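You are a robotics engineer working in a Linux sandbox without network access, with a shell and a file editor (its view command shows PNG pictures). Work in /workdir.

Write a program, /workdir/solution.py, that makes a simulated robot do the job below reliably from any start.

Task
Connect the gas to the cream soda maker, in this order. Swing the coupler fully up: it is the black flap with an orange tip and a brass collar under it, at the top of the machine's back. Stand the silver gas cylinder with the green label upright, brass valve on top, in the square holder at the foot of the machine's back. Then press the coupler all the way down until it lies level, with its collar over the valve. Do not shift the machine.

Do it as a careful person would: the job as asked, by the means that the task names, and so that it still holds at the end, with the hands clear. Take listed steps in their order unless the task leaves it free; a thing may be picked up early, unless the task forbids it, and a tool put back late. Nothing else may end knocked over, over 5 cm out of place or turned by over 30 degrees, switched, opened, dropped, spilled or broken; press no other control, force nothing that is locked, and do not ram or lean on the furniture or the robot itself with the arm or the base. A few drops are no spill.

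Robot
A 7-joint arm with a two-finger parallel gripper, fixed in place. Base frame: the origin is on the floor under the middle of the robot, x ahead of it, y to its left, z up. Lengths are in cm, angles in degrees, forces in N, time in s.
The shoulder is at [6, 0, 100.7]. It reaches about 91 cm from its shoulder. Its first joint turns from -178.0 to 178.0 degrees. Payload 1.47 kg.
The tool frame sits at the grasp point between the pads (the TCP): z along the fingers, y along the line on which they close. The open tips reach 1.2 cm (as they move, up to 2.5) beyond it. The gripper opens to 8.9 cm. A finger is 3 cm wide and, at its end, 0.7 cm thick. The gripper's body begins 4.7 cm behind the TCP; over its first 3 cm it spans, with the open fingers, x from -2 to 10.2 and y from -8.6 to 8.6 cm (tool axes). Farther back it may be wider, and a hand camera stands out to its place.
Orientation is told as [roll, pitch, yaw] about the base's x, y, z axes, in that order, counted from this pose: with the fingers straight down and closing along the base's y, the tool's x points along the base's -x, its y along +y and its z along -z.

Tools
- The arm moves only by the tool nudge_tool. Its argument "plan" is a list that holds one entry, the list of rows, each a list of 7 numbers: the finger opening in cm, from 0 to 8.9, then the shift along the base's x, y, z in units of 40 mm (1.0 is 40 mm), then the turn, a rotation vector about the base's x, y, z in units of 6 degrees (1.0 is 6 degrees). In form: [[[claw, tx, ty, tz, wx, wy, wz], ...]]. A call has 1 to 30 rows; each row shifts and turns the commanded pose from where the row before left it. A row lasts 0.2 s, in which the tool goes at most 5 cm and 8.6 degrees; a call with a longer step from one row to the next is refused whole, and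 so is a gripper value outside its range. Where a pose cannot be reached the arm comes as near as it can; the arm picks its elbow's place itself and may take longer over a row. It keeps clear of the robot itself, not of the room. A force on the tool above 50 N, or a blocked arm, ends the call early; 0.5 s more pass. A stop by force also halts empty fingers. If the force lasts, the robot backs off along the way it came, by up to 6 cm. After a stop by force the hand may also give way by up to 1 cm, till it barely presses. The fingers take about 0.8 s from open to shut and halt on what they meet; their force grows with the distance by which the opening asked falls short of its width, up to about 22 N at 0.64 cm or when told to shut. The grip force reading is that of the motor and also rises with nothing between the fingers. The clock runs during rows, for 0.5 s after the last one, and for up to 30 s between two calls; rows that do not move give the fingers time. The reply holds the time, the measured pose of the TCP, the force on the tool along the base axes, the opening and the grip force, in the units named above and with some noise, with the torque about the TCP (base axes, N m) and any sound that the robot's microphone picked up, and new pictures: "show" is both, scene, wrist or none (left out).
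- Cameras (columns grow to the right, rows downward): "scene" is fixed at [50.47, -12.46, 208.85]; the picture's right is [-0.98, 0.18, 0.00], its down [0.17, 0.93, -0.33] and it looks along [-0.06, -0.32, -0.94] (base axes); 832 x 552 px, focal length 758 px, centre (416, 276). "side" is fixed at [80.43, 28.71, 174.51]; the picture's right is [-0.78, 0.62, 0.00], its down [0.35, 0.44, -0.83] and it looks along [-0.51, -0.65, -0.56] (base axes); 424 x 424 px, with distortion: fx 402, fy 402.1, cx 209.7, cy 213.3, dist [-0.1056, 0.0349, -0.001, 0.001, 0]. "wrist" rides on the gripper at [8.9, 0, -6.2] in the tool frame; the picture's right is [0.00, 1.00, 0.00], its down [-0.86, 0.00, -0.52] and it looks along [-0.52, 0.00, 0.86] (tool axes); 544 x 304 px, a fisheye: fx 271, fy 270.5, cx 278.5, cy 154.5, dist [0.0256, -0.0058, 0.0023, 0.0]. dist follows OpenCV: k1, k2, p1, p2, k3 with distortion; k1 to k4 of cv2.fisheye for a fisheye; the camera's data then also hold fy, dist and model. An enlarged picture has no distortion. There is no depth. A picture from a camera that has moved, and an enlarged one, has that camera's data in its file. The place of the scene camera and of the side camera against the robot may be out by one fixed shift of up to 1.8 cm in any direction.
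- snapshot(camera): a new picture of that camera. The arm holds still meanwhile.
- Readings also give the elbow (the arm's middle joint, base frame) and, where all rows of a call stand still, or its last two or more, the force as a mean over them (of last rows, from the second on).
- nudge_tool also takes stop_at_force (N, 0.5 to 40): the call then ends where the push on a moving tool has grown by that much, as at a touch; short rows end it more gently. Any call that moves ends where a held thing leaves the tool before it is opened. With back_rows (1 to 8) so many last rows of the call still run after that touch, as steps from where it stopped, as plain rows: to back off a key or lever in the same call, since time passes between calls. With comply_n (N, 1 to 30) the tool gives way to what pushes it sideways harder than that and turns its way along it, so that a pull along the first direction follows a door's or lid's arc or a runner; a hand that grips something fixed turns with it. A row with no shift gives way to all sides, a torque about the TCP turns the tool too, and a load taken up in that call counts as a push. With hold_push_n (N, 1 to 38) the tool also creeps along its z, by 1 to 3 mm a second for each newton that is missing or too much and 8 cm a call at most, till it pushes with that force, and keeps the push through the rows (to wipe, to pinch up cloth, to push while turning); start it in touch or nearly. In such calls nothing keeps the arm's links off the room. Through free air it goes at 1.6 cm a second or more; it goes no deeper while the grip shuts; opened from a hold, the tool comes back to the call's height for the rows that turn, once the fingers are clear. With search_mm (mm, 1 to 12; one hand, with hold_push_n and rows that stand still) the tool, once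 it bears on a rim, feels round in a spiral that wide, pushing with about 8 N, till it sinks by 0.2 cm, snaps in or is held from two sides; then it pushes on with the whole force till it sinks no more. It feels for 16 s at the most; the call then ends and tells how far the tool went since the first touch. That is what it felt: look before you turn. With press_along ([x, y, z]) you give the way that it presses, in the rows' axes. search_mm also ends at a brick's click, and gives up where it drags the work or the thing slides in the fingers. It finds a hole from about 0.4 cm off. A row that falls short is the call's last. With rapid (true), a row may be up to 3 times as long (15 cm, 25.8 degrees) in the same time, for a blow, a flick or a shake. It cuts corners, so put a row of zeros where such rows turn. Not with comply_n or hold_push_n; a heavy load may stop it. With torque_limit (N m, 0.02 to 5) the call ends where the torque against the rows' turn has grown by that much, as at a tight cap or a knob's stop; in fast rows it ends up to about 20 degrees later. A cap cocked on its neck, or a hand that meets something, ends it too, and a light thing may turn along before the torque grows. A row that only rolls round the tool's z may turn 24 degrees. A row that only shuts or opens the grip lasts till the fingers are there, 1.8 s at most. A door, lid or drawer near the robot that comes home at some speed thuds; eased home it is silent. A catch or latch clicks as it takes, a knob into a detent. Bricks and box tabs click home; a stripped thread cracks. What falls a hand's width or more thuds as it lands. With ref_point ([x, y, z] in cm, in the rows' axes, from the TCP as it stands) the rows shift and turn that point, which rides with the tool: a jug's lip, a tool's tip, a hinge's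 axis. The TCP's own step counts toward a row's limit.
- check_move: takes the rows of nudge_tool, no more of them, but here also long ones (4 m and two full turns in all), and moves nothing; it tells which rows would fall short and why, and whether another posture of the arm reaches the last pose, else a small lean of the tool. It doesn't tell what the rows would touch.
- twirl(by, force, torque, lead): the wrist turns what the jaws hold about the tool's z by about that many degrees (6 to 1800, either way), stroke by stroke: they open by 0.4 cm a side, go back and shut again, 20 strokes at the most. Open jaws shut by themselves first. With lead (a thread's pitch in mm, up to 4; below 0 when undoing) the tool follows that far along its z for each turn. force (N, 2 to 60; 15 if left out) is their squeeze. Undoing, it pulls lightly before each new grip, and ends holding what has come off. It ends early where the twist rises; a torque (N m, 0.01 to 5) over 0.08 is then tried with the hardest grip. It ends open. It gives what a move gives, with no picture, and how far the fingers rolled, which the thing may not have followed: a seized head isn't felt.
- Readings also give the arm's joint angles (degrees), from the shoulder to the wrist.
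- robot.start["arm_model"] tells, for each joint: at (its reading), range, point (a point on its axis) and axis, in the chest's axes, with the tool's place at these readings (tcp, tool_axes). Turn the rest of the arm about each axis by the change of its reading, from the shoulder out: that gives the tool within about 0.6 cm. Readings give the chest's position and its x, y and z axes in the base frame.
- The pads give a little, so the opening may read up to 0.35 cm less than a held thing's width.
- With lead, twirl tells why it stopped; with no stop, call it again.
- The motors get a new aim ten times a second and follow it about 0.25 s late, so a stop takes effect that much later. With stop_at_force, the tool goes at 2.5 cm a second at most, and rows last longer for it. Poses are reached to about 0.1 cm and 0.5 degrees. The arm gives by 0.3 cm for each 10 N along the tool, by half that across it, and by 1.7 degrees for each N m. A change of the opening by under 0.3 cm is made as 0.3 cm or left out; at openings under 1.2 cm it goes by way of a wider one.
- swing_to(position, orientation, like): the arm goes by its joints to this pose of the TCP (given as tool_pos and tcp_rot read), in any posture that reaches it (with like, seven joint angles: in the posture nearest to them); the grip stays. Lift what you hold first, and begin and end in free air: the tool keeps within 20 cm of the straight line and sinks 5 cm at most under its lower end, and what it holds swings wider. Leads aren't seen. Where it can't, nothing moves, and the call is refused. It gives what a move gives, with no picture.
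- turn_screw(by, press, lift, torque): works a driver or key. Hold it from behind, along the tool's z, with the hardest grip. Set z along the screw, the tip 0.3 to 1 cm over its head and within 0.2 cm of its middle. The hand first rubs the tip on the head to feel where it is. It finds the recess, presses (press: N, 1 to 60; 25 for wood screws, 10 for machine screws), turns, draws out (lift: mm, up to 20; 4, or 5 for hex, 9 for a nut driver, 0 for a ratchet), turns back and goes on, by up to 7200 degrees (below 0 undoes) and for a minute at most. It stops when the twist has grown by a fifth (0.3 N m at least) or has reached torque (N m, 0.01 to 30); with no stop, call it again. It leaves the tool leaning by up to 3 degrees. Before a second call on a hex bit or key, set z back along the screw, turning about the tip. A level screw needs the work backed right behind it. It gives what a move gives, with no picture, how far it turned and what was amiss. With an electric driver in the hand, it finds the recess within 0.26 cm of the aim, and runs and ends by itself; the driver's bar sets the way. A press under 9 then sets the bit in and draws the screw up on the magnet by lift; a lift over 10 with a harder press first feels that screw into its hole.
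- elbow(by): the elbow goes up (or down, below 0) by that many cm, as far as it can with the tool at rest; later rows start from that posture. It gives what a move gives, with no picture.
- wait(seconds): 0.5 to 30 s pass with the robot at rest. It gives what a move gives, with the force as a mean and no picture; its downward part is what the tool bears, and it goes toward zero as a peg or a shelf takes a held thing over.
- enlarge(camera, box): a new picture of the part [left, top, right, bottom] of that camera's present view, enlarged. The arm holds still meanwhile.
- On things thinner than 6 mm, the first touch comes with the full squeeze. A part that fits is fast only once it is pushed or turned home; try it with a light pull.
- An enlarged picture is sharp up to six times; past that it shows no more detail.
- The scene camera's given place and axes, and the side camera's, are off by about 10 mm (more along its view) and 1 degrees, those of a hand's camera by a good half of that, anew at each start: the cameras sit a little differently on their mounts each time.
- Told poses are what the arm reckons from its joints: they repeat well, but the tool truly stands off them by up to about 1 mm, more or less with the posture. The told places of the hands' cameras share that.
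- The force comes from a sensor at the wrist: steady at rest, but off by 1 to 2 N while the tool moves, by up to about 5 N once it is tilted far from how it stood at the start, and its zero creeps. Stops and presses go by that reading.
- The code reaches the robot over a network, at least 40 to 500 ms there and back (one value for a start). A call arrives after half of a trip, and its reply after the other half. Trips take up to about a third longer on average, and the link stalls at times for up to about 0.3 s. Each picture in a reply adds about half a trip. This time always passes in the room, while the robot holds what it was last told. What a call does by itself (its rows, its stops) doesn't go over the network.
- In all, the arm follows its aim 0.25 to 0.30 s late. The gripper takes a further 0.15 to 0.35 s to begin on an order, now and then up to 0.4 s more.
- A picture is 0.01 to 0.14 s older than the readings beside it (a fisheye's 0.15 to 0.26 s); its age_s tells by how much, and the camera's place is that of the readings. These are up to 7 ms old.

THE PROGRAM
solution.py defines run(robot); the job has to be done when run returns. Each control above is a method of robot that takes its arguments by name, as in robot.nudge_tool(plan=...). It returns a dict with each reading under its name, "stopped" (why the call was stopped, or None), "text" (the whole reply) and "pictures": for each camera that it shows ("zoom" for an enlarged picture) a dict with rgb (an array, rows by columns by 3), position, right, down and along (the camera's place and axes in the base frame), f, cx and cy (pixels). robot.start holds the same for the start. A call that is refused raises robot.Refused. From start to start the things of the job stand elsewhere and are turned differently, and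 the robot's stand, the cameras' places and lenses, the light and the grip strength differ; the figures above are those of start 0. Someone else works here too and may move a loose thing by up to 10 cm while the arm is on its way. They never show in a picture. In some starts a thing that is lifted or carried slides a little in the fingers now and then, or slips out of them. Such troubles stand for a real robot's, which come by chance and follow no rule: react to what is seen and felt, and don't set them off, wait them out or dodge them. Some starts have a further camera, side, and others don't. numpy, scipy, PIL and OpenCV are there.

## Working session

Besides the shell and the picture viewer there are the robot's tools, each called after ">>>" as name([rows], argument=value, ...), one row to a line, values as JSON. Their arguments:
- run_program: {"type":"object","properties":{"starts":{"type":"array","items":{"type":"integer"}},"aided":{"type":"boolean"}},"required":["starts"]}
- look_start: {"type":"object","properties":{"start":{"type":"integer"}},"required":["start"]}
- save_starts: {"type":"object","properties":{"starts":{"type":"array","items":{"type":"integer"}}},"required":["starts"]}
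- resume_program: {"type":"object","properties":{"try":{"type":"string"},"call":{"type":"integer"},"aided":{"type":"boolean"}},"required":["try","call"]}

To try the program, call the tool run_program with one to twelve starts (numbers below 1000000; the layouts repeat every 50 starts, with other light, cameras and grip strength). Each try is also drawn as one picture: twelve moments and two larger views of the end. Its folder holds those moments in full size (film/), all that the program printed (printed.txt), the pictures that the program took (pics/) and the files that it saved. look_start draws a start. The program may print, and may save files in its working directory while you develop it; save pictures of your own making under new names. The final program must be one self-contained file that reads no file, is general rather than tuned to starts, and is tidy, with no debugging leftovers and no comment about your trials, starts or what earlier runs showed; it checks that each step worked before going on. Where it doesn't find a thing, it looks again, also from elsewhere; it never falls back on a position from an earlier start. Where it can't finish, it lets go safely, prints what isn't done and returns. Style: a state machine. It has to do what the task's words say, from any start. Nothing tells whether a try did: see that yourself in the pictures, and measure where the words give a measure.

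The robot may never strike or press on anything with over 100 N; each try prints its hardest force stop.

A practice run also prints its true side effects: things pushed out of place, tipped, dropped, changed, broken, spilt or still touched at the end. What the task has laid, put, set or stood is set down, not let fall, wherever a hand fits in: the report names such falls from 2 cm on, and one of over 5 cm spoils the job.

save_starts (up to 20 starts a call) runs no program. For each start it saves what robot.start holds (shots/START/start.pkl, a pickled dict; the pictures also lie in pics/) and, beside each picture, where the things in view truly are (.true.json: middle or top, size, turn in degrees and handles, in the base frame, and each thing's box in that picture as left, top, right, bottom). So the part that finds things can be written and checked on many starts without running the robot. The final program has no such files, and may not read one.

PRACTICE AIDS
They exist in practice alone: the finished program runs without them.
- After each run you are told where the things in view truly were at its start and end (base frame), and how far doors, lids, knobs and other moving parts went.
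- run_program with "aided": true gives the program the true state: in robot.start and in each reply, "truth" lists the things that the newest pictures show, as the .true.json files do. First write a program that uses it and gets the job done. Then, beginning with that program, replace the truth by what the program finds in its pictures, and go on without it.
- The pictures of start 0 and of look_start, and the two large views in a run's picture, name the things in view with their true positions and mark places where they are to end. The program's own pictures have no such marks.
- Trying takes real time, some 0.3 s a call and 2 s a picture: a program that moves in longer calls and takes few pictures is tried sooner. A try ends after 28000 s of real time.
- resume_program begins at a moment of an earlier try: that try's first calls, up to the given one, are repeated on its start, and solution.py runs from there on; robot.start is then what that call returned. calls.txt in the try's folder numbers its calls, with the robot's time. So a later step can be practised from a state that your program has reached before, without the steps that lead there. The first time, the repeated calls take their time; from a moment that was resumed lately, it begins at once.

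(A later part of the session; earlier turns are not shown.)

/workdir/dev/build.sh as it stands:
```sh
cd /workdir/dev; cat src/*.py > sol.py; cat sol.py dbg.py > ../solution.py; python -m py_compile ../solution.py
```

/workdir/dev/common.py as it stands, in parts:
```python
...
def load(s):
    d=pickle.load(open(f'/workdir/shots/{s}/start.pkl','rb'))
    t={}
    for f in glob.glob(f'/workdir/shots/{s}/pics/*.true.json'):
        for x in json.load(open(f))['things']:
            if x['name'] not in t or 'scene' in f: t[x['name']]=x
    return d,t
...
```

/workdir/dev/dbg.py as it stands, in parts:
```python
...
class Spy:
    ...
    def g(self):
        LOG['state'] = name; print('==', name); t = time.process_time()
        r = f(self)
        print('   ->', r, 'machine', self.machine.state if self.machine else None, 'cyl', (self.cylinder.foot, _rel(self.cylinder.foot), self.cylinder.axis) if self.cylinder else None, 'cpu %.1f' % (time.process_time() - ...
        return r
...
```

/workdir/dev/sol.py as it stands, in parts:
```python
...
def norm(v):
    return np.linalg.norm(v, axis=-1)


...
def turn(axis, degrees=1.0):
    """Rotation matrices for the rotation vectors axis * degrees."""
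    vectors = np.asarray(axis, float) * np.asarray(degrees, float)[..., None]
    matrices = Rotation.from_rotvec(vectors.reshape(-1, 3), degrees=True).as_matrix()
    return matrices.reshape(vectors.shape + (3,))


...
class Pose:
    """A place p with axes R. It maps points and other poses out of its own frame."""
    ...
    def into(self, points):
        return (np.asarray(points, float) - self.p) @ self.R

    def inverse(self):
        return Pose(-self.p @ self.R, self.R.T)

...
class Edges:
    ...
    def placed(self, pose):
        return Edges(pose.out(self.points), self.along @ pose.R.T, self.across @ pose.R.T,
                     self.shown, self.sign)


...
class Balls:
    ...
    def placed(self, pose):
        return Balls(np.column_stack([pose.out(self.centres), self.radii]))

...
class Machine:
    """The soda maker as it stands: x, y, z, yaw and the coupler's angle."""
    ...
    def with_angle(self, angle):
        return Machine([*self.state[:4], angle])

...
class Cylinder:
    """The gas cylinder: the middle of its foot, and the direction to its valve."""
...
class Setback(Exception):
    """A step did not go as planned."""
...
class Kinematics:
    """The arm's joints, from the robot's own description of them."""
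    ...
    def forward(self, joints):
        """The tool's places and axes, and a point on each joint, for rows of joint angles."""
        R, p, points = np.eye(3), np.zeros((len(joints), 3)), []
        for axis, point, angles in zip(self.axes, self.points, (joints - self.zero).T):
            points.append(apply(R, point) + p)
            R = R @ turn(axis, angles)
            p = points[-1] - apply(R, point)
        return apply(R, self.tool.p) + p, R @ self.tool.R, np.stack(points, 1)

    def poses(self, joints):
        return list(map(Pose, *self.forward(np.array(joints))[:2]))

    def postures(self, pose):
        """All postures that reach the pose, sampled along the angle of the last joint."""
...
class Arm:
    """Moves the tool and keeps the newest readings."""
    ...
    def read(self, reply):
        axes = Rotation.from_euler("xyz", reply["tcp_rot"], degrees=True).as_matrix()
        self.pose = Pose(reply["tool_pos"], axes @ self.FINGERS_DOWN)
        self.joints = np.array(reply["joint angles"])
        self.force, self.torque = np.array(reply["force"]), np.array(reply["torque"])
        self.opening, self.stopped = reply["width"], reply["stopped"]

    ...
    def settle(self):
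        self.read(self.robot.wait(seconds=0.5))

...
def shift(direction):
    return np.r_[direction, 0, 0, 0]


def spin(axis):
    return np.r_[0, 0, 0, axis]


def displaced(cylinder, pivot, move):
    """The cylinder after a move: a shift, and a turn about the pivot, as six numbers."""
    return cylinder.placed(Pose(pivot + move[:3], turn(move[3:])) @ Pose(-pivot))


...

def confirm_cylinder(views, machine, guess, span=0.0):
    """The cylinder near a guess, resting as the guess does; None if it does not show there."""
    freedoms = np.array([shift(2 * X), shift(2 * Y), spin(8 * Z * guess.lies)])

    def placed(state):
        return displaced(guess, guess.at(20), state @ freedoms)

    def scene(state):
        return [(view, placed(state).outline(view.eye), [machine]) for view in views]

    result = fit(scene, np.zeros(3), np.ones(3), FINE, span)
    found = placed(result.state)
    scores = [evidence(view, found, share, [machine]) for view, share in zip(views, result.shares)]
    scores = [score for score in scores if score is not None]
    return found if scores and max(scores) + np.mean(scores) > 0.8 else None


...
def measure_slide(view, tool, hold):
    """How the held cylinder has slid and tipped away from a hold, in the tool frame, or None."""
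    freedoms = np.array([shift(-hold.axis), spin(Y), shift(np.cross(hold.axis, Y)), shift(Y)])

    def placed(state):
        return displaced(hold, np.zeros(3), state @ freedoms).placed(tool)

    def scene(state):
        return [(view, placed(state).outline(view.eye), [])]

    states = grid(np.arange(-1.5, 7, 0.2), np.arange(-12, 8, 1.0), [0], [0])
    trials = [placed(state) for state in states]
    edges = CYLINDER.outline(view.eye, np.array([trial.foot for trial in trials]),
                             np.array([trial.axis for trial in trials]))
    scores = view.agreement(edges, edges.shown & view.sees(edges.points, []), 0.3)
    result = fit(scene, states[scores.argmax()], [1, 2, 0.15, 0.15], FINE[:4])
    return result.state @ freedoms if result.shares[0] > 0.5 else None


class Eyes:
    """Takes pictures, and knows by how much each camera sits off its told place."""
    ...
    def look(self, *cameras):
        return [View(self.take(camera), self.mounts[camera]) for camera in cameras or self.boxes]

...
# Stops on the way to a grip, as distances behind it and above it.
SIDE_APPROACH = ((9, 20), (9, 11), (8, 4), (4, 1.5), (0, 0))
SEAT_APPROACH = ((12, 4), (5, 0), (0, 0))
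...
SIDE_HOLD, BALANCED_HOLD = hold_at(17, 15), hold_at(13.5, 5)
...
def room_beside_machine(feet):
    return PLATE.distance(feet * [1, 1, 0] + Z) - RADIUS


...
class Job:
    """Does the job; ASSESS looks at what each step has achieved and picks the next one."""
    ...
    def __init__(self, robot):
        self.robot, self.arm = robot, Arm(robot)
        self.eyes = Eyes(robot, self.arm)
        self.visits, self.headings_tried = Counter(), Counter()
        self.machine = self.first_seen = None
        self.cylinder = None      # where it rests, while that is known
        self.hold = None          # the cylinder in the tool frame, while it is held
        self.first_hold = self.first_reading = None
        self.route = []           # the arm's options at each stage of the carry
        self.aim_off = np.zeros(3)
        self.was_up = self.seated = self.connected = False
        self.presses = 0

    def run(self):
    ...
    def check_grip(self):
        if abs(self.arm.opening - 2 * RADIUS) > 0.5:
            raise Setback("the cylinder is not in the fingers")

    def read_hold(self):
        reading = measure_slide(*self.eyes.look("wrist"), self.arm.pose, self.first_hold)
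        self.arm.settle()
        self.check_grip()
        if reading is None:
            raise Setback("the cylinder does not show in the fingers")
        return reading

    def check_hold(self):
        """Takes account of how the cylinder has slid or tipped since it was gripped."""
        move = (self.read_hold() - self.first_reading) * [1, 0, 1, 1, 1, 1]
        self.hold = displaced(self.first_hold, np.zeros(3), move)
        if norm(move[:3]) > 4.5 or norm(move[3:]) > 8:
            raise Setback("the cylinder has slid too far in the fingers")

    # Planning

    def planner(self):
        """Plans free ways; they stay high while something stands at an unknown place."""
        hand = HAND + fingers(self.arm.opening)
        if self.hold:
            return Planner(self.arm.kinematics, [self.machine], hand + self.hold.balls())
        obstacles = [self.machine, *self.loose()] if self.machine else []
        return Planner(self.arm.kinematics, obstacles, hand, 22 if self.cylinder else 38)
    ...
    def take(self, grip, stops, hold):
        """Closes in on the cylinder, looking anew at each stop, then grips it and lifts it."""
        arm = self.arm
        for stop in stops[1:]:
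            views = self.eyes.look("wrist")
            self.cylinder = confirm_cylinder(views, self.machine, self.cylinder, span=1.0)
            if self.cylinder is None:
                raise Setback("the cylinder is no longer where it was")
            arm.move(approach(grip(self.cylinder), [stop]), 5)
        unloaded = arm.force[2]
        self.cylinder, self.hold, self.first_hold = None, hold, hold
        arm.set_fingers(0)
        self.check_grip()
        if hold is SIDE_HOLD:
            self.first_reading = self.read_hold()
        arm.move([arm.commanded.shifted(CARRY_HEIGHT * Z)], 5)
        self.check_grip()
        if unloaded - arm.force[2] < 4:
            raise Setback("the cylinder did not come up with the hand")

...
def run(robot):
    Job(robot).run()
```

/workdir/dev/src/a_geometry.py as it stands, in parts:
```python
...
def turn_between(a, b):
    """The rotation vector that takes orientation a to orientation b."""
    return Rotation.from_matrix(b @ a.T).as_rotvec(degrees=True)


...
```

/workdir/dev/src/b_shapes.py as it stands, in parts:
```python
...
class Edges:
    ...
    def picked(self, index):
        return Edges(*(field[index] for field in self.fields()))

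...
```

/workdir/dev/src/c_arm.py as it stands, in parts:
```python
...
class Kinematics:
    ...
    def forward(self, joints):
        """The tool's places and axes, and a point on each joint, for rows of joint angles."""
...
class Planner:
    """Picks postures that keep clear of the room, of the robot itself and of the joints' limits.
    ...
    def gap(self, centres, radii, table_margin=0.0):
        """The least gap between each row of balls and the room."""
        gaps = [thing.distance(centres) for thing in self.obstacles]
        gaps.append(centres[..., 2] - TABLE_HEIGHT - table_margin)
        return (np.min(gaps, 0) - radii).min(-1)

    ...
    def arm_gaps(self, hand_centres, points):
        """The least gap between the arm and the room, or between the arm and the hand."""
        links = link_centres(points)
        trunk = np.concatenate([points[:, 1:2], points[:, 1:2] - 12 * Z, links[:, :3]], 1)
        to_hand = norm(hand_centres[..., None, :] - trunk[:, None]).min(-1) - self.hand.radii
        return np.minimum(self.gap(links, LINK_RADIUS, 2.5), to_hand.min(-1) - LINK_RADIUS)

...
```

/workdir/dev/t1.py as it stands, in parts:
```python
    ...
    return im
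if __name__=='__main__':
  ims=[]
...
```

```bash
cd /workdir/dev; python - <<'EOF'
s=open('src/d_vision.py').read()
s=s.replace("def confirm_cylinder(views, machine, guess, span=0.0):","def confirm_cylinder(views, machine, guess, span=0.0, needed=0.4):")
s=s.replace("max(scores) + np.mean(scores) > 0.8 else None","(max(scores) + np.mean(scores)) / 2 > needed else None")
s=s.replace('''    """How the held cylinder has slid and tipped away from a hold, in the tool frame, or None."""''','''    """How far the held cylinder has slid down and tipped away from a hold, or None."""''')
s=s.replace("return result.state @ freedoms if result.shares[0] > 0.5 else None","return tuple(result.state[:2]) if result.shares[0] > 0.45 else None")
open('src/d_vision.py','w').write(s)
s=open('src/e_job.py').read()
a=s.index("    def read_hold(self):"); b=s.index("    # Planning")
s=s[:a]+'''    def check_hold(self):
        """Takes account of how the cylinder has slid or tipped since it was gripped."""
        reading = measure_slide(*self.eyes.look("wrist"), self.arm.pose, SIDE_HOLD)
        self.arm.settle()
        self.check_grip()
        if reading is None:
            raise Setback("the cylinder does not show in the fingers")
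        slide, tip = reading
        move = shift(-slide * SIDE_HOLD.axis) + spin(tip * Y) * (abs(tip) > 3)
        self.hold = displaced(SIDE_HOLD, np.zeros(3), move)
        if slide > 4.5 or abs(tip) > 8:
            raise Setback("the cylinder has slid too far in the fingers")

'''+s[b:]
s=s.replace("        self.first_hold = self.first_reading = None\n","")
s=s.replace('''        for stop in stops[1:]:
            views = self.eyes.look("wrist")
            self.cylinder = confirm_cylinder(views, self.machine, self.cylinder, span=1.0)
''','''        for stop, needed in zip(stops[1:], (0.4, 0.55, 0.55, 0.55)):
            views = self.eyes.look("wrist")
            self.cylinder = confirm_cylinder(views, self.machine, self.cylinder, 1.0, needed)
''')
s=s.replace("self.cylinder, self.hold, self.first_hold = None, hold, hold","self.cylinder, self.hold = None, hold")
s=s.replace('''        if hold is SIDE_HOLD:
            self.first_reading = self.read_hold()
''','')
s=s.replace("SIDE_APPROACH = ((9, 20), (9, 11),","SIDE_APPROACH = ((12, 20), (10, 11),")
open('src/e_job.py','w').write(s)
EOF
bash build.sh; cat > fake.py <<'EOF'
import sys, io, time, contextlib
from common import load, mframe
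import sol
from sol import *
np.set_printoptions(precision=1,suppress=True,linewidth=200)
D=load(13)[0]
class Fake:
    class Refused(Exception): pass
    def __init__(s,m,cyl,verbose=False):
        s.start=D; s.K=Kinematics(D); s.q=np.array(D['joint angles'],float); s.pose,=s.K.poses([s.q]); s.m=m; s.cyl=cyl; s.held=None; s.w=8.9; s.v=verbose; s.worst=99; s.n=0; s.trav=0
    def reply(s,stopped=None):
        e=Rotation.from_matrix(s.pose.R@Arm.FINGERS_DOWN).as_euler('xyz',degrees=True); s.n+=1
        if s.held: s.cyl=s.held.placed(s.pose)
        if s.v: print('  ',s.m.frame.into(s.pose.p),s.q.round(),stopped or '')
        return {'tool_pos':s.pose.p,'tcp_rot':e,'joint angles':s.q,'force':[0,0,-10.5*bool(s.held)],'torque':[0,0,0],'width':s.w,'stopped':stopped}
    def wait(s,seconds): return s.reply()
    def swing_to(s,position,like,orientation):
        s.trav+=np.abs(s.q-like).max(); s.q=np.array(like); s.pose,=s.K.poses([s.q]); return s.reply()
    def nudge_tool(s,plan,stop_at_force=None):
        for r in plan[0]:
            if r[0]==0 and s.w>6.5:
                h=s.cyl.placed(s.pose.inverse())
                if norm(np.cross(h.foot,h.axis))<1: s.held=h; s.w=5.95
                else: s.w=0
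            elif r[0]>0: s.held=None; s.w=r[0]
            if not any(r[1:]): continue
            p=Pose(s.pose.p+4*np.array(r[1:4]),turn(r[4:],6)@s.pose.R); J=s.K.postures(p)
            if len(J)==0 or norm(J-s.q).min()>40: print('rows fell short',s.m.frame.into(p.p),s.q); return s.reply()
            s.q=J[norm(J-s.q).argmin()]; s.pose=p
            if s.held and stop_at_force:
                f=s.m.frame.into(p.out(s.held.foot))
                if f[2]<(2 if np.abs(f[:2]).max()<1 else 0): return s.reply('force')
            if s.w==0 and stop_at_force==3: s.m=s.m.with_angle(110)
            if s.w==0 and stop_at_force==22: s.m=s.m.with_angle(-.6); return s.reply('force')
        return s.reply()
def trial(yaw,sx,sy,cx,cy,lying=None,verbose=False):
    o=np.array([6,0,90.])-turn(Z,yaw)@[sx,sy,0]; m=Machine([*o,yaw,-3])
    c=Cylinder(m.frame.out([cx,cy,0])) if lying is None else Cylinder([-15,0,3],X).placed(m.frame@Pose([cx,cy,0],turn(Z,lying)))
    R=Fake(m,c,verbose)
    sol.find_machine=lambda v:R.m; sol.find_cylinder=lambda v,m:R.cyl
    sol.track_body=lambda v,m,o:m; sol.track_coupler=lambda v,m,o:m.with_angle(R.m.angle)
    sol.confirm_cylinder=lambda v,m,g,*a:R.cyl if norm(g.foot-R.cyl.foot)<2 else None
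    sol.measure_slide=lambda *a:(0,0); Eyes.take=lambda s,c:None; Eyes.look=lambda s,*c:[None]; Eyes.calibrate=lambda s,p,g,o:g
    j=Job(R); b=io.StringIO(); t=time.time()
    with contextlib.redirect_stdout(sys.stdout if verbose else b): j.run()
    out=[l for l in b.getvalue().split('\n') if l and not l.startswith('Done')]
    print('OK  ' if j.connected else 'FAIL',(yaw,sx,sy,cx,cy,lying),'calls',R.n,'swung %.0f'%R.trav,'%.0fs'%(time.time()-t),list(j.headings_tried),out[:3],flush=True)
if __name__=='__main__':
    rng=np.random.default_rng(int(sys.argv[1])); mode=sys.argv[3] if len(sys.argv)>3 else ''
    for k in range(int(sys.argv[2])):
        yaw=int(rng.choice([-25,20,65,110,110]))
        while 1:
            sx,sy=int(rng.uniform(-69,-48)),int(rng.uniform(4,42))
            if 54<np.hypot(sx,sy)<75: break
        while 1:
            cx,cy=int(rng.uniform(-38,8)),int(rng.uniform(-35,0))
            if room_beside_machine(np.array([cx,cy,0.]))>(14 if mode else 1.5) and (cx<-7 or cy<-22) and np.hypot(cx-sx,cy-sy)<82: break
        trial(yaw,sx,sy,cx,cy,int(rng.uniform(-180,180)) if mode else None)
EOF
export OMP_NUM_THREADS=1; (timeout 550 python fake.py 1 25 > f1.txt 2>&1 & timeout 550 python fake.py 2 25 > f2.txt 2>&1; wait); cat f1.txt f2.txt | cut -c1-260
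```

```text
OK   (65, -60, 35, -19, -15, None) calls 44 swung 517 8s [-90] []
OK   (65, -57, 16, -1, -24, None) calls 51 swung 674 8s [-10] []
OK   (-25, -66, 19, -28, -25, None) calls 44 swung 481 10s [-100] []
OK   (65, -53, 14, -15, 0, None) calls 48 swung 546 8s [-90] ['Setback in PRESS_COUPLER: there is no clear way for the arm']
OK   (110, -53, 24, -25, -29, None) calls 51 swung 649 10s [-110] ['Setback in PRESS_COUPLER: there is no clear way for the arm', 'rows fell short [ 3.9 22.2 32.2] [ 106.9   62.    86.6   47.1 -154.4  147.7   83. ]']
OK   (110, -66, 27, -13, -18, None) calls 49 swung 613 5s [-50] []
OK   (20, -55, 36, -10, -25, None) calls 46 swung 500 9s [-40] []
OK   (-25, -51, 23, -14, -8, None) calls 45 swung 505 8s [-80] []
OK   (-25, -51, 29, -1, -28, None) calls 52 swung 563 9s [-10] []
OK   (-25, -50, 37, -16, -25, None) calls 47 swung 617 10s [-60] []
OK   (110, -55, 31, 0, -25, None) calls 60 swung 881 5s [0] ['rows fell short [-1.8 -8.3 47. ] [171.9 -22.5 -84.6  92.6  20.   10.4 -43. ]']
OK   (-25, -64, 28, -31, -18, None) calls 51 swung 540 14s [-110, -100] ['rows fell short [-28.7 -11.6  21.9] [  66.3   -2.2 -112.3  115.   -78.7   83.5  115. ]', 'Setback in PICK_UP: the hand was held up (it fell short)']
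OK   (20, -60, 26, -36, -11, None) calls 48 swung 512 11s [-120] []
OK   (110, -49, 35, -26, -8, None) calls 47 swung 630 7s [-130] []
OK   (110, -61, 16, -6, -28, None) calls 51 swung 691 8s [-20] []
OK   (20, -60, 4, -25, -20, None) calls 46 swung 522 7s [-110] ['rows fell short [ 0.  12.1 26.1] [-108.7  -68.4   97.2   40.6   -6.6  102.5   81. ]']
OK   (110, -55, 18, -18, -4, None) calls 61 swung 630 29s [-110] ['Setback in PICK_UP: there is no clear way for the arm', 'Setback in PICK_UP: there is no clear way for the arm', 'Setback in PICK_UP: there is no clear way for the arm']
OK   (-25, -55, 34, -22, -15, None) calls 45 swung 527 8s [-100] []
FAIL (110, -63, 6, -26, -8, None) calls 32 swung 377 5s [] ['rows fell short [-1.8  3.4 32.5] [ 38.5  -2.5  51.3 118.4 -60.2 -34.3  53. ]', 'Setback in LIFT_COUPLER: the hand was held up (it fell short)', 'rows fell short [-1.8  3.4 32.5] [ 38.5  -2.5  51.3 11
OK   (-25, -54, 8, -20, -20, None) calls 44 swung 483 9s [-90] []
OK   (65, -59, 26, -21, -19, None) calls 46 swung 519 8s [-100] []
FAIL (110, -61, 8, -28, -25, None) calls 41 swung 441 44s [-110] ['Setback in PICK_UP: there is no clear way for the arm', 'Setback in PICK_UP: there is no clear way for the arm', 'Setback in PICK_UP: there is no clear way for the arm']
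OK   (-25, -62, 25, -34, -17, None) calls 46 swung 501 11s [-120] []
OK   (20, -64, 9, -14, -7, None) calls 43 swung 506 8s [-80] []
OK   (110, -52, 23, -31, -1, None) calls 58 swung 787 12s [10] ['Setback in PRESS_COUPLER: there is no clear way for the arm']
FAIL (110, -62, 34, -33, -13, None) calls 36 swung 633 3s [] ['rows fell short [-3.7  4.9 32.8] [  82.1   -1.8    3.5  104.8  117.4   10.5 -119. ]', 'Setback in LIFT_COUPLER: the hand was held up (it fell short)', 'rows fell short [-3.7  4.9 32.8] [  82.1   -1
OK   (20, -53, 11, -35, -25, None) calls 48 swung 517 9s [-130] []
OK   (20, -57, 9, -18, -11, None) calls 47 swung 579 8s [-80] []
OK   (110, -60, 28, -19, -28, None) calls 53 swung 831 10s [-80] ['Setback in PRESS_COUPLER: there is no clear way for the arm']
OK   (20, -58, 37, -33, -27, None) calls 46 swung 541 10s [-110] []
OK   (20, -50, 29, -19, -16, None) calls 48 swung 548 11s [-90] []
OK   (110, -50, 27, -13, -27, None) calls 61 swung 696 13s [-70, -30] ['rows fell short [-14.2 -23.7  19. ] [  11.9   -2.5   43.9  119.4 -127.6   18.6  135. ]', 'Setback in PICK_UP: the hand was held up (it fell short)', 'Setback in PRESS_COUPLER: there is no 
OK   (65, -66, 5, -20, 0, None) calls 46 swung 549 5s [-80] []
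OK   (110, -52, 19, -28, -28, None) calls 62 swung 799 16s [-110, -120] ['rows fell short [-25.1 -19.9  24.9] [121.3 -19.2 -32.1 127.4 -85.2  88.8 111. ]', 'Setback in PICK_UP: the hand was held up (it fell short)', 'Setback in PRESS_COUPLER: there is no clear
OK   (65, -65, 26, -32, -34, None) calls 48 swung 530 13s [-100] []
FAIL (110, -66, 21, -15, -13, None) calls 36 swung 248 39s [] ['Setback in PICK_UP: there is no clear way for the arm', 'Setback in PICK_UP: there is no clear way for the arm', 'Setback in PICK_UP: there is no clear way for the arm']
OK   (110, -58, 39, -36, -24, None) calls 51 swung 697 11s [-80] ['Setback in PRESS_COUPLER: there is no clear way for the arm']
OK   (65, -62, 4, 0, -31, None) calls 55 swung 702 9s [-10] []
OK   (110, -59, 16, -35, -21, None) calls 54 swung 642 10s [-130] ['Setback in PRESS_COUPLER: there is no clear way for the arm', 'rows fell short [-0.  21.4 31.3] [ 115.8   65.    89.1   43.4 -159.6  143.2   81. ]']
FAIL (110, -58, 4, -31, -27, None) calls 60 swung 657 19s [-60] ['Setback in PRESS_COUPLER: there is no clear way for the arm', 'rows fell short [-0.  14.5 26.8] [ 122.5   71.7   95.7   40.9 -171.1  146.9   81. ]', 'Setback in PRESS_COUPLER: there is no clear 
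OK   (20, -59, 15, -9, -25, None) calls 46 swung 565 10s [-50] []
FAIL (110, -64, 25, -29, -19, None) calls 33 swung 366 4s [] ['rows fell short [-3.7  4.9 32.8] [ 85.9  -2.1  -0.9 122.8 -24.4 -24.5  21. ]', 'Setback in LIFT_COUPLER: the hand was held up (it fell short)', 'rows fell short [-3.7  4.9 32.8] [ 85.9  -2.1  -0.9 
FAIL (110, -54, 38, -35, 0, None) calls 38 swung 1186 16s [] ['Setback in SURVEY: there is no clear way for the arm', 'rows fell short [-27.6 -12.7  44.1] [169.5 -51.2 -85.5  51.9   6.9  85.9 -61. ]', 'Setback in SURVEY: there is no clear way for the arm']
OK   (110, -67, 13, -17, -6, None) calls 46 swung 624 5s [-90] []
OK   (110, -51, 24, 6, -33, None) calls 58 swung 766 9s [-10] ['Setback in PRESS_COUPLER: there is no clear way for the arm']
OK   (20, -57, 31, -29, -15, None) calls 45 swung 510 12s [-110] []
FAIL (110, -62, 8, -37, -3, None) calls 36 swung 268 20s [] ['Setback in PICK_UP: there is no clear way for the arm', 'Setback in PICK_UP: there is no clear way for the arm', 'Setback in PICK_UP: there is no clear way for the arm']
OK   (110, -64, 13, -16, -6, None) calls 54 swung 708 10s [-20] ['Setback in PRESS_COUPLER: there is no clear way for the arm']
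OK   (110, -55, 17, -5, -31, None) calls 65 swung 786 14s [-30] ['Setback in PRESS_COUPLER: there is no clear way for the arm', 'rows fell short [ 3.1 17.8 28.4] [ 112.2   70.2   94.5   42.6 -169.   148.4   81. ]', 'Setback in PRESS_COUPLER: there is no clear 
OK   (110, -56, 27, -26, -29, None) calls 54 swung 645 11s [-110] ['Setback in PRESS_COUPLER: there is no clear way for the arm', 'Setback in PRESS_COUPLER: there is no clear way for the arm', 'rows fell short [-0.  31.9 37.4] [ 115.7   56.9   84.1   43.4 -153
```

```bash
cd /workdir/dev; python - <<'EOF'
s=open('fake.py').read()
a=s.index("            p=Pose(s.pose.p+4"); b=s.index("            if s.held and stop_at_force:")
s=s[:a]+'''            p=Pose(s.pose.p+4*np.array(r[1:4]),turn(r[4:],6)@s.pose.R); q=s.q.copy()
            for it in range(30):
                P=s.K.poses(np.vstack([q,q+.01*np.eye(7)])); err=np.array([np.r_[p.p-x.p,.3*turn_between(x.R,p.R)] for x in P])
                if norm(err[0])<.01: break
                J=(err[0]-err[1:]).T/.01*np.where(np.minimum(q-s.K.limits[:,0],s.K.limits[:,1]-q)<1,.01,1); q=np.clip(q+J.T@np.linalg.solve(J@J.T+1e-4*np.eye(6),err[0]),*s.K.limits.T)
            if norm(err[0])>.1: print('rows fell short',s.m.frame.into(p.p),s.q); return s.reply()
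            s.q=q; s.pose=p
'''+s[b:]
open('fake.py','w').write(s)
EOF
cat > f3.py <<'EOF'
from fake import *
_fw=Planner.free_way
def fw(self,start,goals,chance,ls):
    try: return _fw(self,start,goals,chance,ls)
    except Setback:
        print('NO WAY from',start.round(),len(goals.cost),'goals'); picked=[]
        def room(q):
            p,R,pts=self.kinematics.forward(q[None]); h=Pose(p[0],R[0]).out(self.hand.centres); return np.array([self.gap(h,self.hand.radii),self.arm_gaps(h,pts)[0]]), pts[0,[3,4],:2].ravel()
        print('  start room',room(start))
        c=goals.cost+0.7*norm(goals.joints-start)
        for k in np.argsort(c):
            g=goals.joints[k]
            if len(picked)<14 and all(norm(g-o)>30 for o in picked): picked.append(g); print('   ',g.round(),'%.0f'%goals.cost[k],room(g))
        raise KeyboardInterrupt
Planner.free_way=fw
for a in [(110,-56,27,-26,-29),(110,-66,21,-15,-13),(110,-61,8,-28,-25),(110,-54,38,-35,0),(65,-53,14,-15,0)]:
    try: trial(*a)
    except KeyboardInterrupt: print(a)
EOF
OMP_NUM_THREADS=1 python f3.py | cut -c1-200
```

```text
OK   (110, -56, 27, -26, -29, None) calls 51 swung 655 7s [-110] []
(110, -66, 21, -15, -13)
(110, -61, 8, -28, -25)
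(110, -54, 38, -35, 0)
(65, -53, 14, -15, 0)
```

```bash
cd /workdir/dev; sed -i "s/^from fake import \*/from fake import *\nimport builtins,functools\nprint=functools.partial(builtins.print,file=sys.__stdout__)/" f3.py; sed -i 's/for a in \[(110,-56,27,-26,-29),/for a in [(110,-58,4,-31,-27),(110,-55,17,-5,-31),/' f3.py; OMP_NUM_THREADS=1 python f3.py | cut -c1-200
```

```text
NO WAY from [ 119.   63.   78.   46. -141.  145.   93.] 388 goals
  start room (array([ 6.4, -5.5]), array([-11.3,  20.9, -41.1,  36.5]))
    [-22.  62. 130. 122. -35.  22.  -9.] 181 (array([10.3,  7.5]), array([29.9, -5.5, 20.8, 25.7]))
    [-31.  54. 133. 124.  -9.  18. -27.] 168 (array([10.3,  8.8]), array([26.4, -7.9, 18.8, 24.7]))
    [-12.  72. 131. 119. -57.  31.   5.] 210 (array([10.3,  5.7]), array([33. , -1.9, 22.5, 26.6]))
    [-40.  47. 138. 123.  15.  18. -45.] 164 (array([10.3,  9.8]), array([22.8, -9.4, 17. , 23.9]))
    [ -21.   29.  110.   84. -149.  -42.  123.] 217 (array([10.3, 11.3]), array([19.6, -0. , 26.7, 30.8]))
    [-26.  59. 135. 125. -68.  22.  29.] 224 (array([9.5, 8. ]), array([28.5, -6.6, 17.7, 24.2]))
    [-51.  41. 144. 122.  38.  22. -61.] 171 (array([10.3, 10.7]), array([ 18.4, -10.3,  15.8,  23.5]))
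    [ -0.  84. 136. 117. -74.  45.  13.] 258 (array([10.3,  3.4]), array([34.7,  3.6, 23.4, 27.1]))
    [-38.  50. 138. 128. -46.  12.  15.] 223 (array([9.5, 9.4]), array([23.9, -9.5, 16.1, 23.6]))
    [127. -40. -35. 121.  41.  23. -63.] 190 (array([10.3, 10.8]), array([ 17.7, -10.4,  15.7,  23.5]))
    [ -32.   18.  106.   88. -125.  -49.  107.] 238 (array([10.3, 12. ]), array([15.4,  0.1, 27.6, 31. ]))
    [139. -47. -41. 123.  18.  18. -47.] 214 (array([10.3,  9.9]), array([22.3, -9.5, 16.9, 23.9]))
    [107. -33. -24. 119.  61.  33. -75.] 204 (array([10.3, 10.3]), array([ 11.5, -10.5,  15.1,  23.4]))
    [-47.  46. 144. 130. -22.   7.  -3.] 246 (array([ 9.5, 10.1]), array([ 20.5, -11. ,  13.8,  22.9]))
(110, -58, 4, -31, -27)
NO WAY from [  98.   57.   77.   59. -128.  145.  101.] 354 goals
  start room (array([6.4, 0.5]), array([ -2.7,  24.2, -30.6,  43.9]))
    [-33.  57. 128. 119. -27.  19. -15.] 174 (array([9.5, 8.2]), array([27.3, -9. , 25.6, 24.1]))
    [-41.  50. 131. 120.  -2.  16. -33.] 163 (array([9.5, 9.4]), array([ 23.7, -10.2,  23.4,  23.6]))
    [-24.  67. 127. 117. -52.  27.   1.] 199 (array([9.5, 6.5]), array([31.2, -6.6, 27.6, 24.7]))
    [108. -31. -32. 116.  56.  29. -73.] 141 (array([ 9.5, 11.7]), array([ 12. , -10. ,  20.3,  23.2]))
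    [-50.  43. 136. 120.  22.  18. -51.] 157 (array([ 9.5, 10.3]), array([ 19.9, -10.7,  21.7,  23.3]))
    [-30.  54. 122. 108.   6.  32. -49.] 183 (array([10.3,  8.5]), array([27.3, -7. , 29.9, 25.4]))
    [123. -38. -40. 118.  36.  21. -61.] 159 (array([ 9.5, 10.9]), array([ 17.1, -10.6,  20.9,  23.2]))
    [-32.  59. 131. 121. -72.  24.  31.] 225 (array([8.5, 8. ]), array([27.8, -8.8, 23.2, 23.5]))
    [-22.  64. 123. 108. -18.  33. -33.] 206 (array([10.3,  6.9]), array([30.9, -5.2, 31.4, 26. ]))
    [-39.  42. 123. 107.  30.  36. -65.] 174 (array([10.3, 10.1]), array([22.4, -7.7, 28.8, 25.1]))
    [-12.  80. 132. 114. -72.  41.  11.] 244 (array([9.5, 4.2]), array([34.4, -2. , 28.8, 25.1]))
    [-63.  35. 143. 117.  46.  24. -67.] 158 (array([ 9.5, 11.3]), array([ 14.9, -10.5,  20.6,  23.2]))
    [134. -45. -46. 120.  14.  17. -45.] 180 (array([ 9.5, 10. ]), array([ 21.3, -10.6,  22.2,  23.3]))
    [-44.  48. 133. 124. -52.  12.  19.] 221 (array([8.5, 9.5]), array([ 22.8, -10.8,  21.7,  23.3]))
(110, -55, 17, -5, -31)
NO WAY from [103. -13. -15.  99.  30.  13. -33.] 1021 goals
  start room (array([9.9, 5.2]), array([ 7.7, -1.3,  9.4, 32.5]))
    [   6.   37.  129.  109. -103.   99.   87.] 478 (array([7.7, 3. ]), array([20.3,  5.6, -2.1, 30.6]))
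    [  23.   53.  128.  111. -120.  117.   81.] 492 (array([7.7, 3.6]), array([24. , 12.3, -2.4, 30.6]))
    [-18.  38. 141. 117. -97.  79.  83.] 498 (array([5.2, 3.8]), array([21.2, -1.5,  3.1, 27.1]))
    [  29.   35.  114.   98. -109.  113.   89.] 516 (array([8.4, 4.5]), array([17.1, 11.5, -6.8, 35. ]))
    [  36.   67.  131.  113. -139.  129.   71.] 522 (array([7.7, 4.6]), array([24.3, 18.2, -2.8, 30.6]))
    [  -3.   63.  140.  124. -111.   88.   71.] 533 (array([5.2, 7.3]), array([30.3,  2.3,  8.5, 24.4]))
    [-27.  57. 140. 126. -97.  57.  65.] 561 (array([7.5, 8.5]), array([27.5, -7. , 14.4, 22.8]))
    [-51.  43. 146. 126. -83.  36.  65.] 573 (array([ 7.5, 10.5]), array([ 18.8, -11.1,  14.4,  22.8]))
    [  16.   77.  142.  126. -125.  107.   63.] 570 (array([5.2, 5. ]), array([31.8, 10.5,  8. , 24.4]))
    [  51.   28.   88.   82. -104.  116.   91.] 609 (array([6.8, 5.5]), array([ 10.7,  14.1, -10.5,  40.2]))
    [ 71. -31.   9. 126. -55.  21.  63.] 693 (array([5.2, 6.6]), array([ 1.7, -9.9,  8. , 24.4]))
    [  53.   44.  103.   84. -126.  130.   85.] 603 (array([6.8, 7.9]), array([ 13.7,  18.7, -10.7,  40.1]))
    [-56.  44. 141. 127. -69.  20.  45.] 614 (array([11.6, 10.3]), array([ 18.3, -12.5,  19.3,  22. ]))
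    [  47.   79.  135.  114. -161.  137.   57.] 586 (array([7.7, 4.5]), array([22.2, 23.1, -3.7, 31. ]))
(110, -66, 21, -15, -13)
NO WAY from [132. -34. -30. 114.  -8.  15.  -9.] 771 goals
  start room (array([4.6, 5.3]), array([16.5, -7.8, 10.2, 24.8]))
    [  40.   39.  113.   94. -115.  150.   95.] 753 (array([10.7,  3.9]), array([15.9, 14.5, -9.9, 34.7]))
    [  55.   31.   88.   78. -108.  147.   97.] 783 (array([7.1, 6. ]), array([ 10.5,  15.6, -10.6,  41.1]))
    [  16.   34.  129.  106. -101.  137.   97.] 794 (array([7.6, 0.4]), array([18.1,  7.8, -8. , 28.7]))
    [  56.   44.  101.   80. -129.  157.   89.] 805 (array([7.1, 8.1]), array([ 12.7,  19. , -10.9,  41. ]))
    [ 69.  15.  55.  78. -86. 131.  99.] 848 (array([7.1, 2.5]), array([  5.9,  11.5, -10.6,  41.1]))
    [  36.   53.  128.  109. -129.  157.   85.] 802 (array([7.6, 1.7]), array([20.8, 16.1, -8.4, 28.6]))
    [  7.   7. 114.  93. -79. 120.  99.] 847 (array([10.7,  0.4]), array([ 7.1,  5. , -9.8, 34.8]))
    [  50.   56.  119.   98. -151.  164.   75.] 840 (array([10.7,  6.5]), array([ 17.4,  20.5, -10.6,  35. ]))
    [-125.  -31.  -92.   78. -108.  147.   97.] 830 (array([7.1, 6. ]), array([ 10.5,  15.6, -10.6,  41.1]))
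    [-140.  -39.  -67.   94. -115.  150.   95.] 849 (array([10.7,  3.9]), array([16. , 14.5, -9.9, 34.7]))
    [-124.  -44.  -79.   80. -129.  157.   89.] 853 (array([7.1, 8.1]), array([ 12.7,  19. , -10.9,  41. ]))
    [-111.  -15. -125.   78.  -86.  131.   99.] 907 (array([7.1, 2.5]), array([  5.9,  11.5, -10.6,  41.1]))
    [  48.   67.  128.  113. -168.  166.   59.] 917 (array([7.6, 4. ]), array([20.1, 21.7, -9.4, 29.5]))
    [-132.  -53.  -62.   97. -141.  162.   81.] 904 (array([10.7,  5.8]), array([ 17.3,  19.3, -10.4,  34.8]))
(110, -61, 8, -28, -25)
NO WAY from [168. -51. -83.  62.   6.  77. -61.] 521 goals
  start room (array([13.3,  8.2]), array([29.1,  0.4, 50.2, 22.9]))
    [-51.  45. 132. 141.   3.  -8. -35.] 201 (array([8.4, 9.3]), array([ 20.4, -11.9,  18.6,  23.1]))
    [-51.  45. 127. 141. -20.  -8. -15.] 205 (array([8.4, 7. ]), array([ 20.8, -11.8,  21. ,  23.2]))
    [-51.  45. 136. 140.  26.  -8. -55.] 208 (array([ 8.4, 10.1]), array([ 20. , -11.7,  16.7,  23.2]))
    [-41.  55. 122. 132.  10.   8. -55.] 225 (array([3.6, 4.2]), array([ 25.9, -11.4,  25.1,  23.5]))
    [-50.  45. 123. 138. -43.  -7.   5.] 214 (array([8.4, 4.7]), array([ 21.5, -11.5,  23.6,  23.4]))
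    [-46.  49. 126. 131.  34.  11. -73.] 224 (array([3.6, 5.9]), array([ 23.2, -11.5,  24. ,  23.5]))
    [-37.  60. 119. 132. -13.   8. -37.] 234 (array([3.6, 2.3]), array([ 28. , -11.1,  26.7,  23.8]))
    [-54.  41. 131. 128.  57.  18. -89.] 229 (array([3.6, 7.2]), array([ 18.9, -11. ,  23.6,  23.7]))
    [-52.  43. 140. 137.  52.  -7. -77.] 223 (array([ 8.4, 10.3]), array([ 19.3, -11.4,  15.5,  23.5]))
    [-45.  37. 114. 115.  52.  40. -91.] 247 (array([2.1, 2.1]), array([20.7, -7.8, 31.7, 25.4]))
    [126. -41. -49. 128.  57.  18. -89.] 386 (array([3.6, 7.2]), array([ 18.9, -11. ,  23.6,  23.7]))
    [-47.  47. 119. 134. -66.  -5.  25.] 234 (array([8.4, 2.6]), array([ 22.8, -11.2,  26.2,  23.7]))
    [ 143.   26. -116.  113.  105.   97. -101.] 378 (array([2.1, 1.6]), array([ 0.1, 10.4, 31.7, 25.6]))
    [-34.  56. 114. 118.  21.  28. -71.] 269 (array([ 2.1, -0. ]), array([27.7, -9. , 32.2, 25.3]))
(110, -54, 38, -35, 0)
NO WAY from [  4.  18.  99. 111. -86. 109. 115.] 593 goals
  start room (array([ 6.4, 11.4]), array([14.2,  5.7,  5.4, 39.6]))
    [  29.  -21.  -17.  104. -116.  -39.  109.] 168 (array([ 8.5, 12.4]), array([ 1.9, -4.1, 34.5,  2.8]))
    [-81.  61. 132. 124. -35.  20.  -7.] 180 (array([9.5, 7.6]), array([ 13.4, -23.1,  34.2,   2.1]))
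    [-90.  54. 136. 126. -10.  16. -25.] 168 (array([9.5, 8.8]), array([  9.6, -21.4,  32.2,   3.3]))
    [-71.  70. 132. 122. -56.  29.   7.] 204 (array([9.5, 6. ]), array([ 18.1, -23.8,  35.8,   1.3]))
    [   4.  -20.    1.  106. -104.  -47.  103.] 197 (array([8.5, 9.5]), array([ 1.1, -0.2, 34.6,  2.6]))
    [-80.  57. 128. 115.   3.  31. -45.] 179 (array([10.3,  8.2]), array([ 14. , -21.7,  37.7,   0.4]))
    [-99.  48. 141. 126.  15.  17. -43.] 167 (array([9.5, 9.8]), array([  6.4, -19.3,  30.6,   4.4]))
    [ 50. -35. -21. 121.  59.  31. -73.] 134 (array([ 9.5, 11.4]), array([ -0.6, -11. ,  29. ,   5.8]))
    [-72.  66. 128. 114. -20.  32. -29.] 201 (array([10.3,  6.6]), array([ 18. , -22.9,  39.2,  -0.3]))
    [-90.  47. 130. 114.  27.  34. -61.] 169 (array([10.3,  9.7]), array([ 10. , -19. ,  36.5,   0.9]))
    [  51.  -24.  -29.  102. -132.  -32.  121.] 198 (array([ 8.5, 12.2]), array([ 3.3, -7.5, 34.1,  3.4]))
    [ 86. -51. -42. 126.   1.  16. -33.] 158 (array([9.5, 9.3]), array([  8.2, -20.6,  31.4,   3.8]))
    [ -83.   30.  117.   88. -150.  -40.  125.] 213 (array([ 9.5, 11.3]), array([ 12.2, -11.9,  41.3,   0.2]))
    [ 77. -45. -36. 125.  26.  18. -51.] 151 (array([ 9.5, 10.2]), array([  4.9, -18. ,  30. ,   4.8]))
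(65, -53, 14, -15, 0)
```

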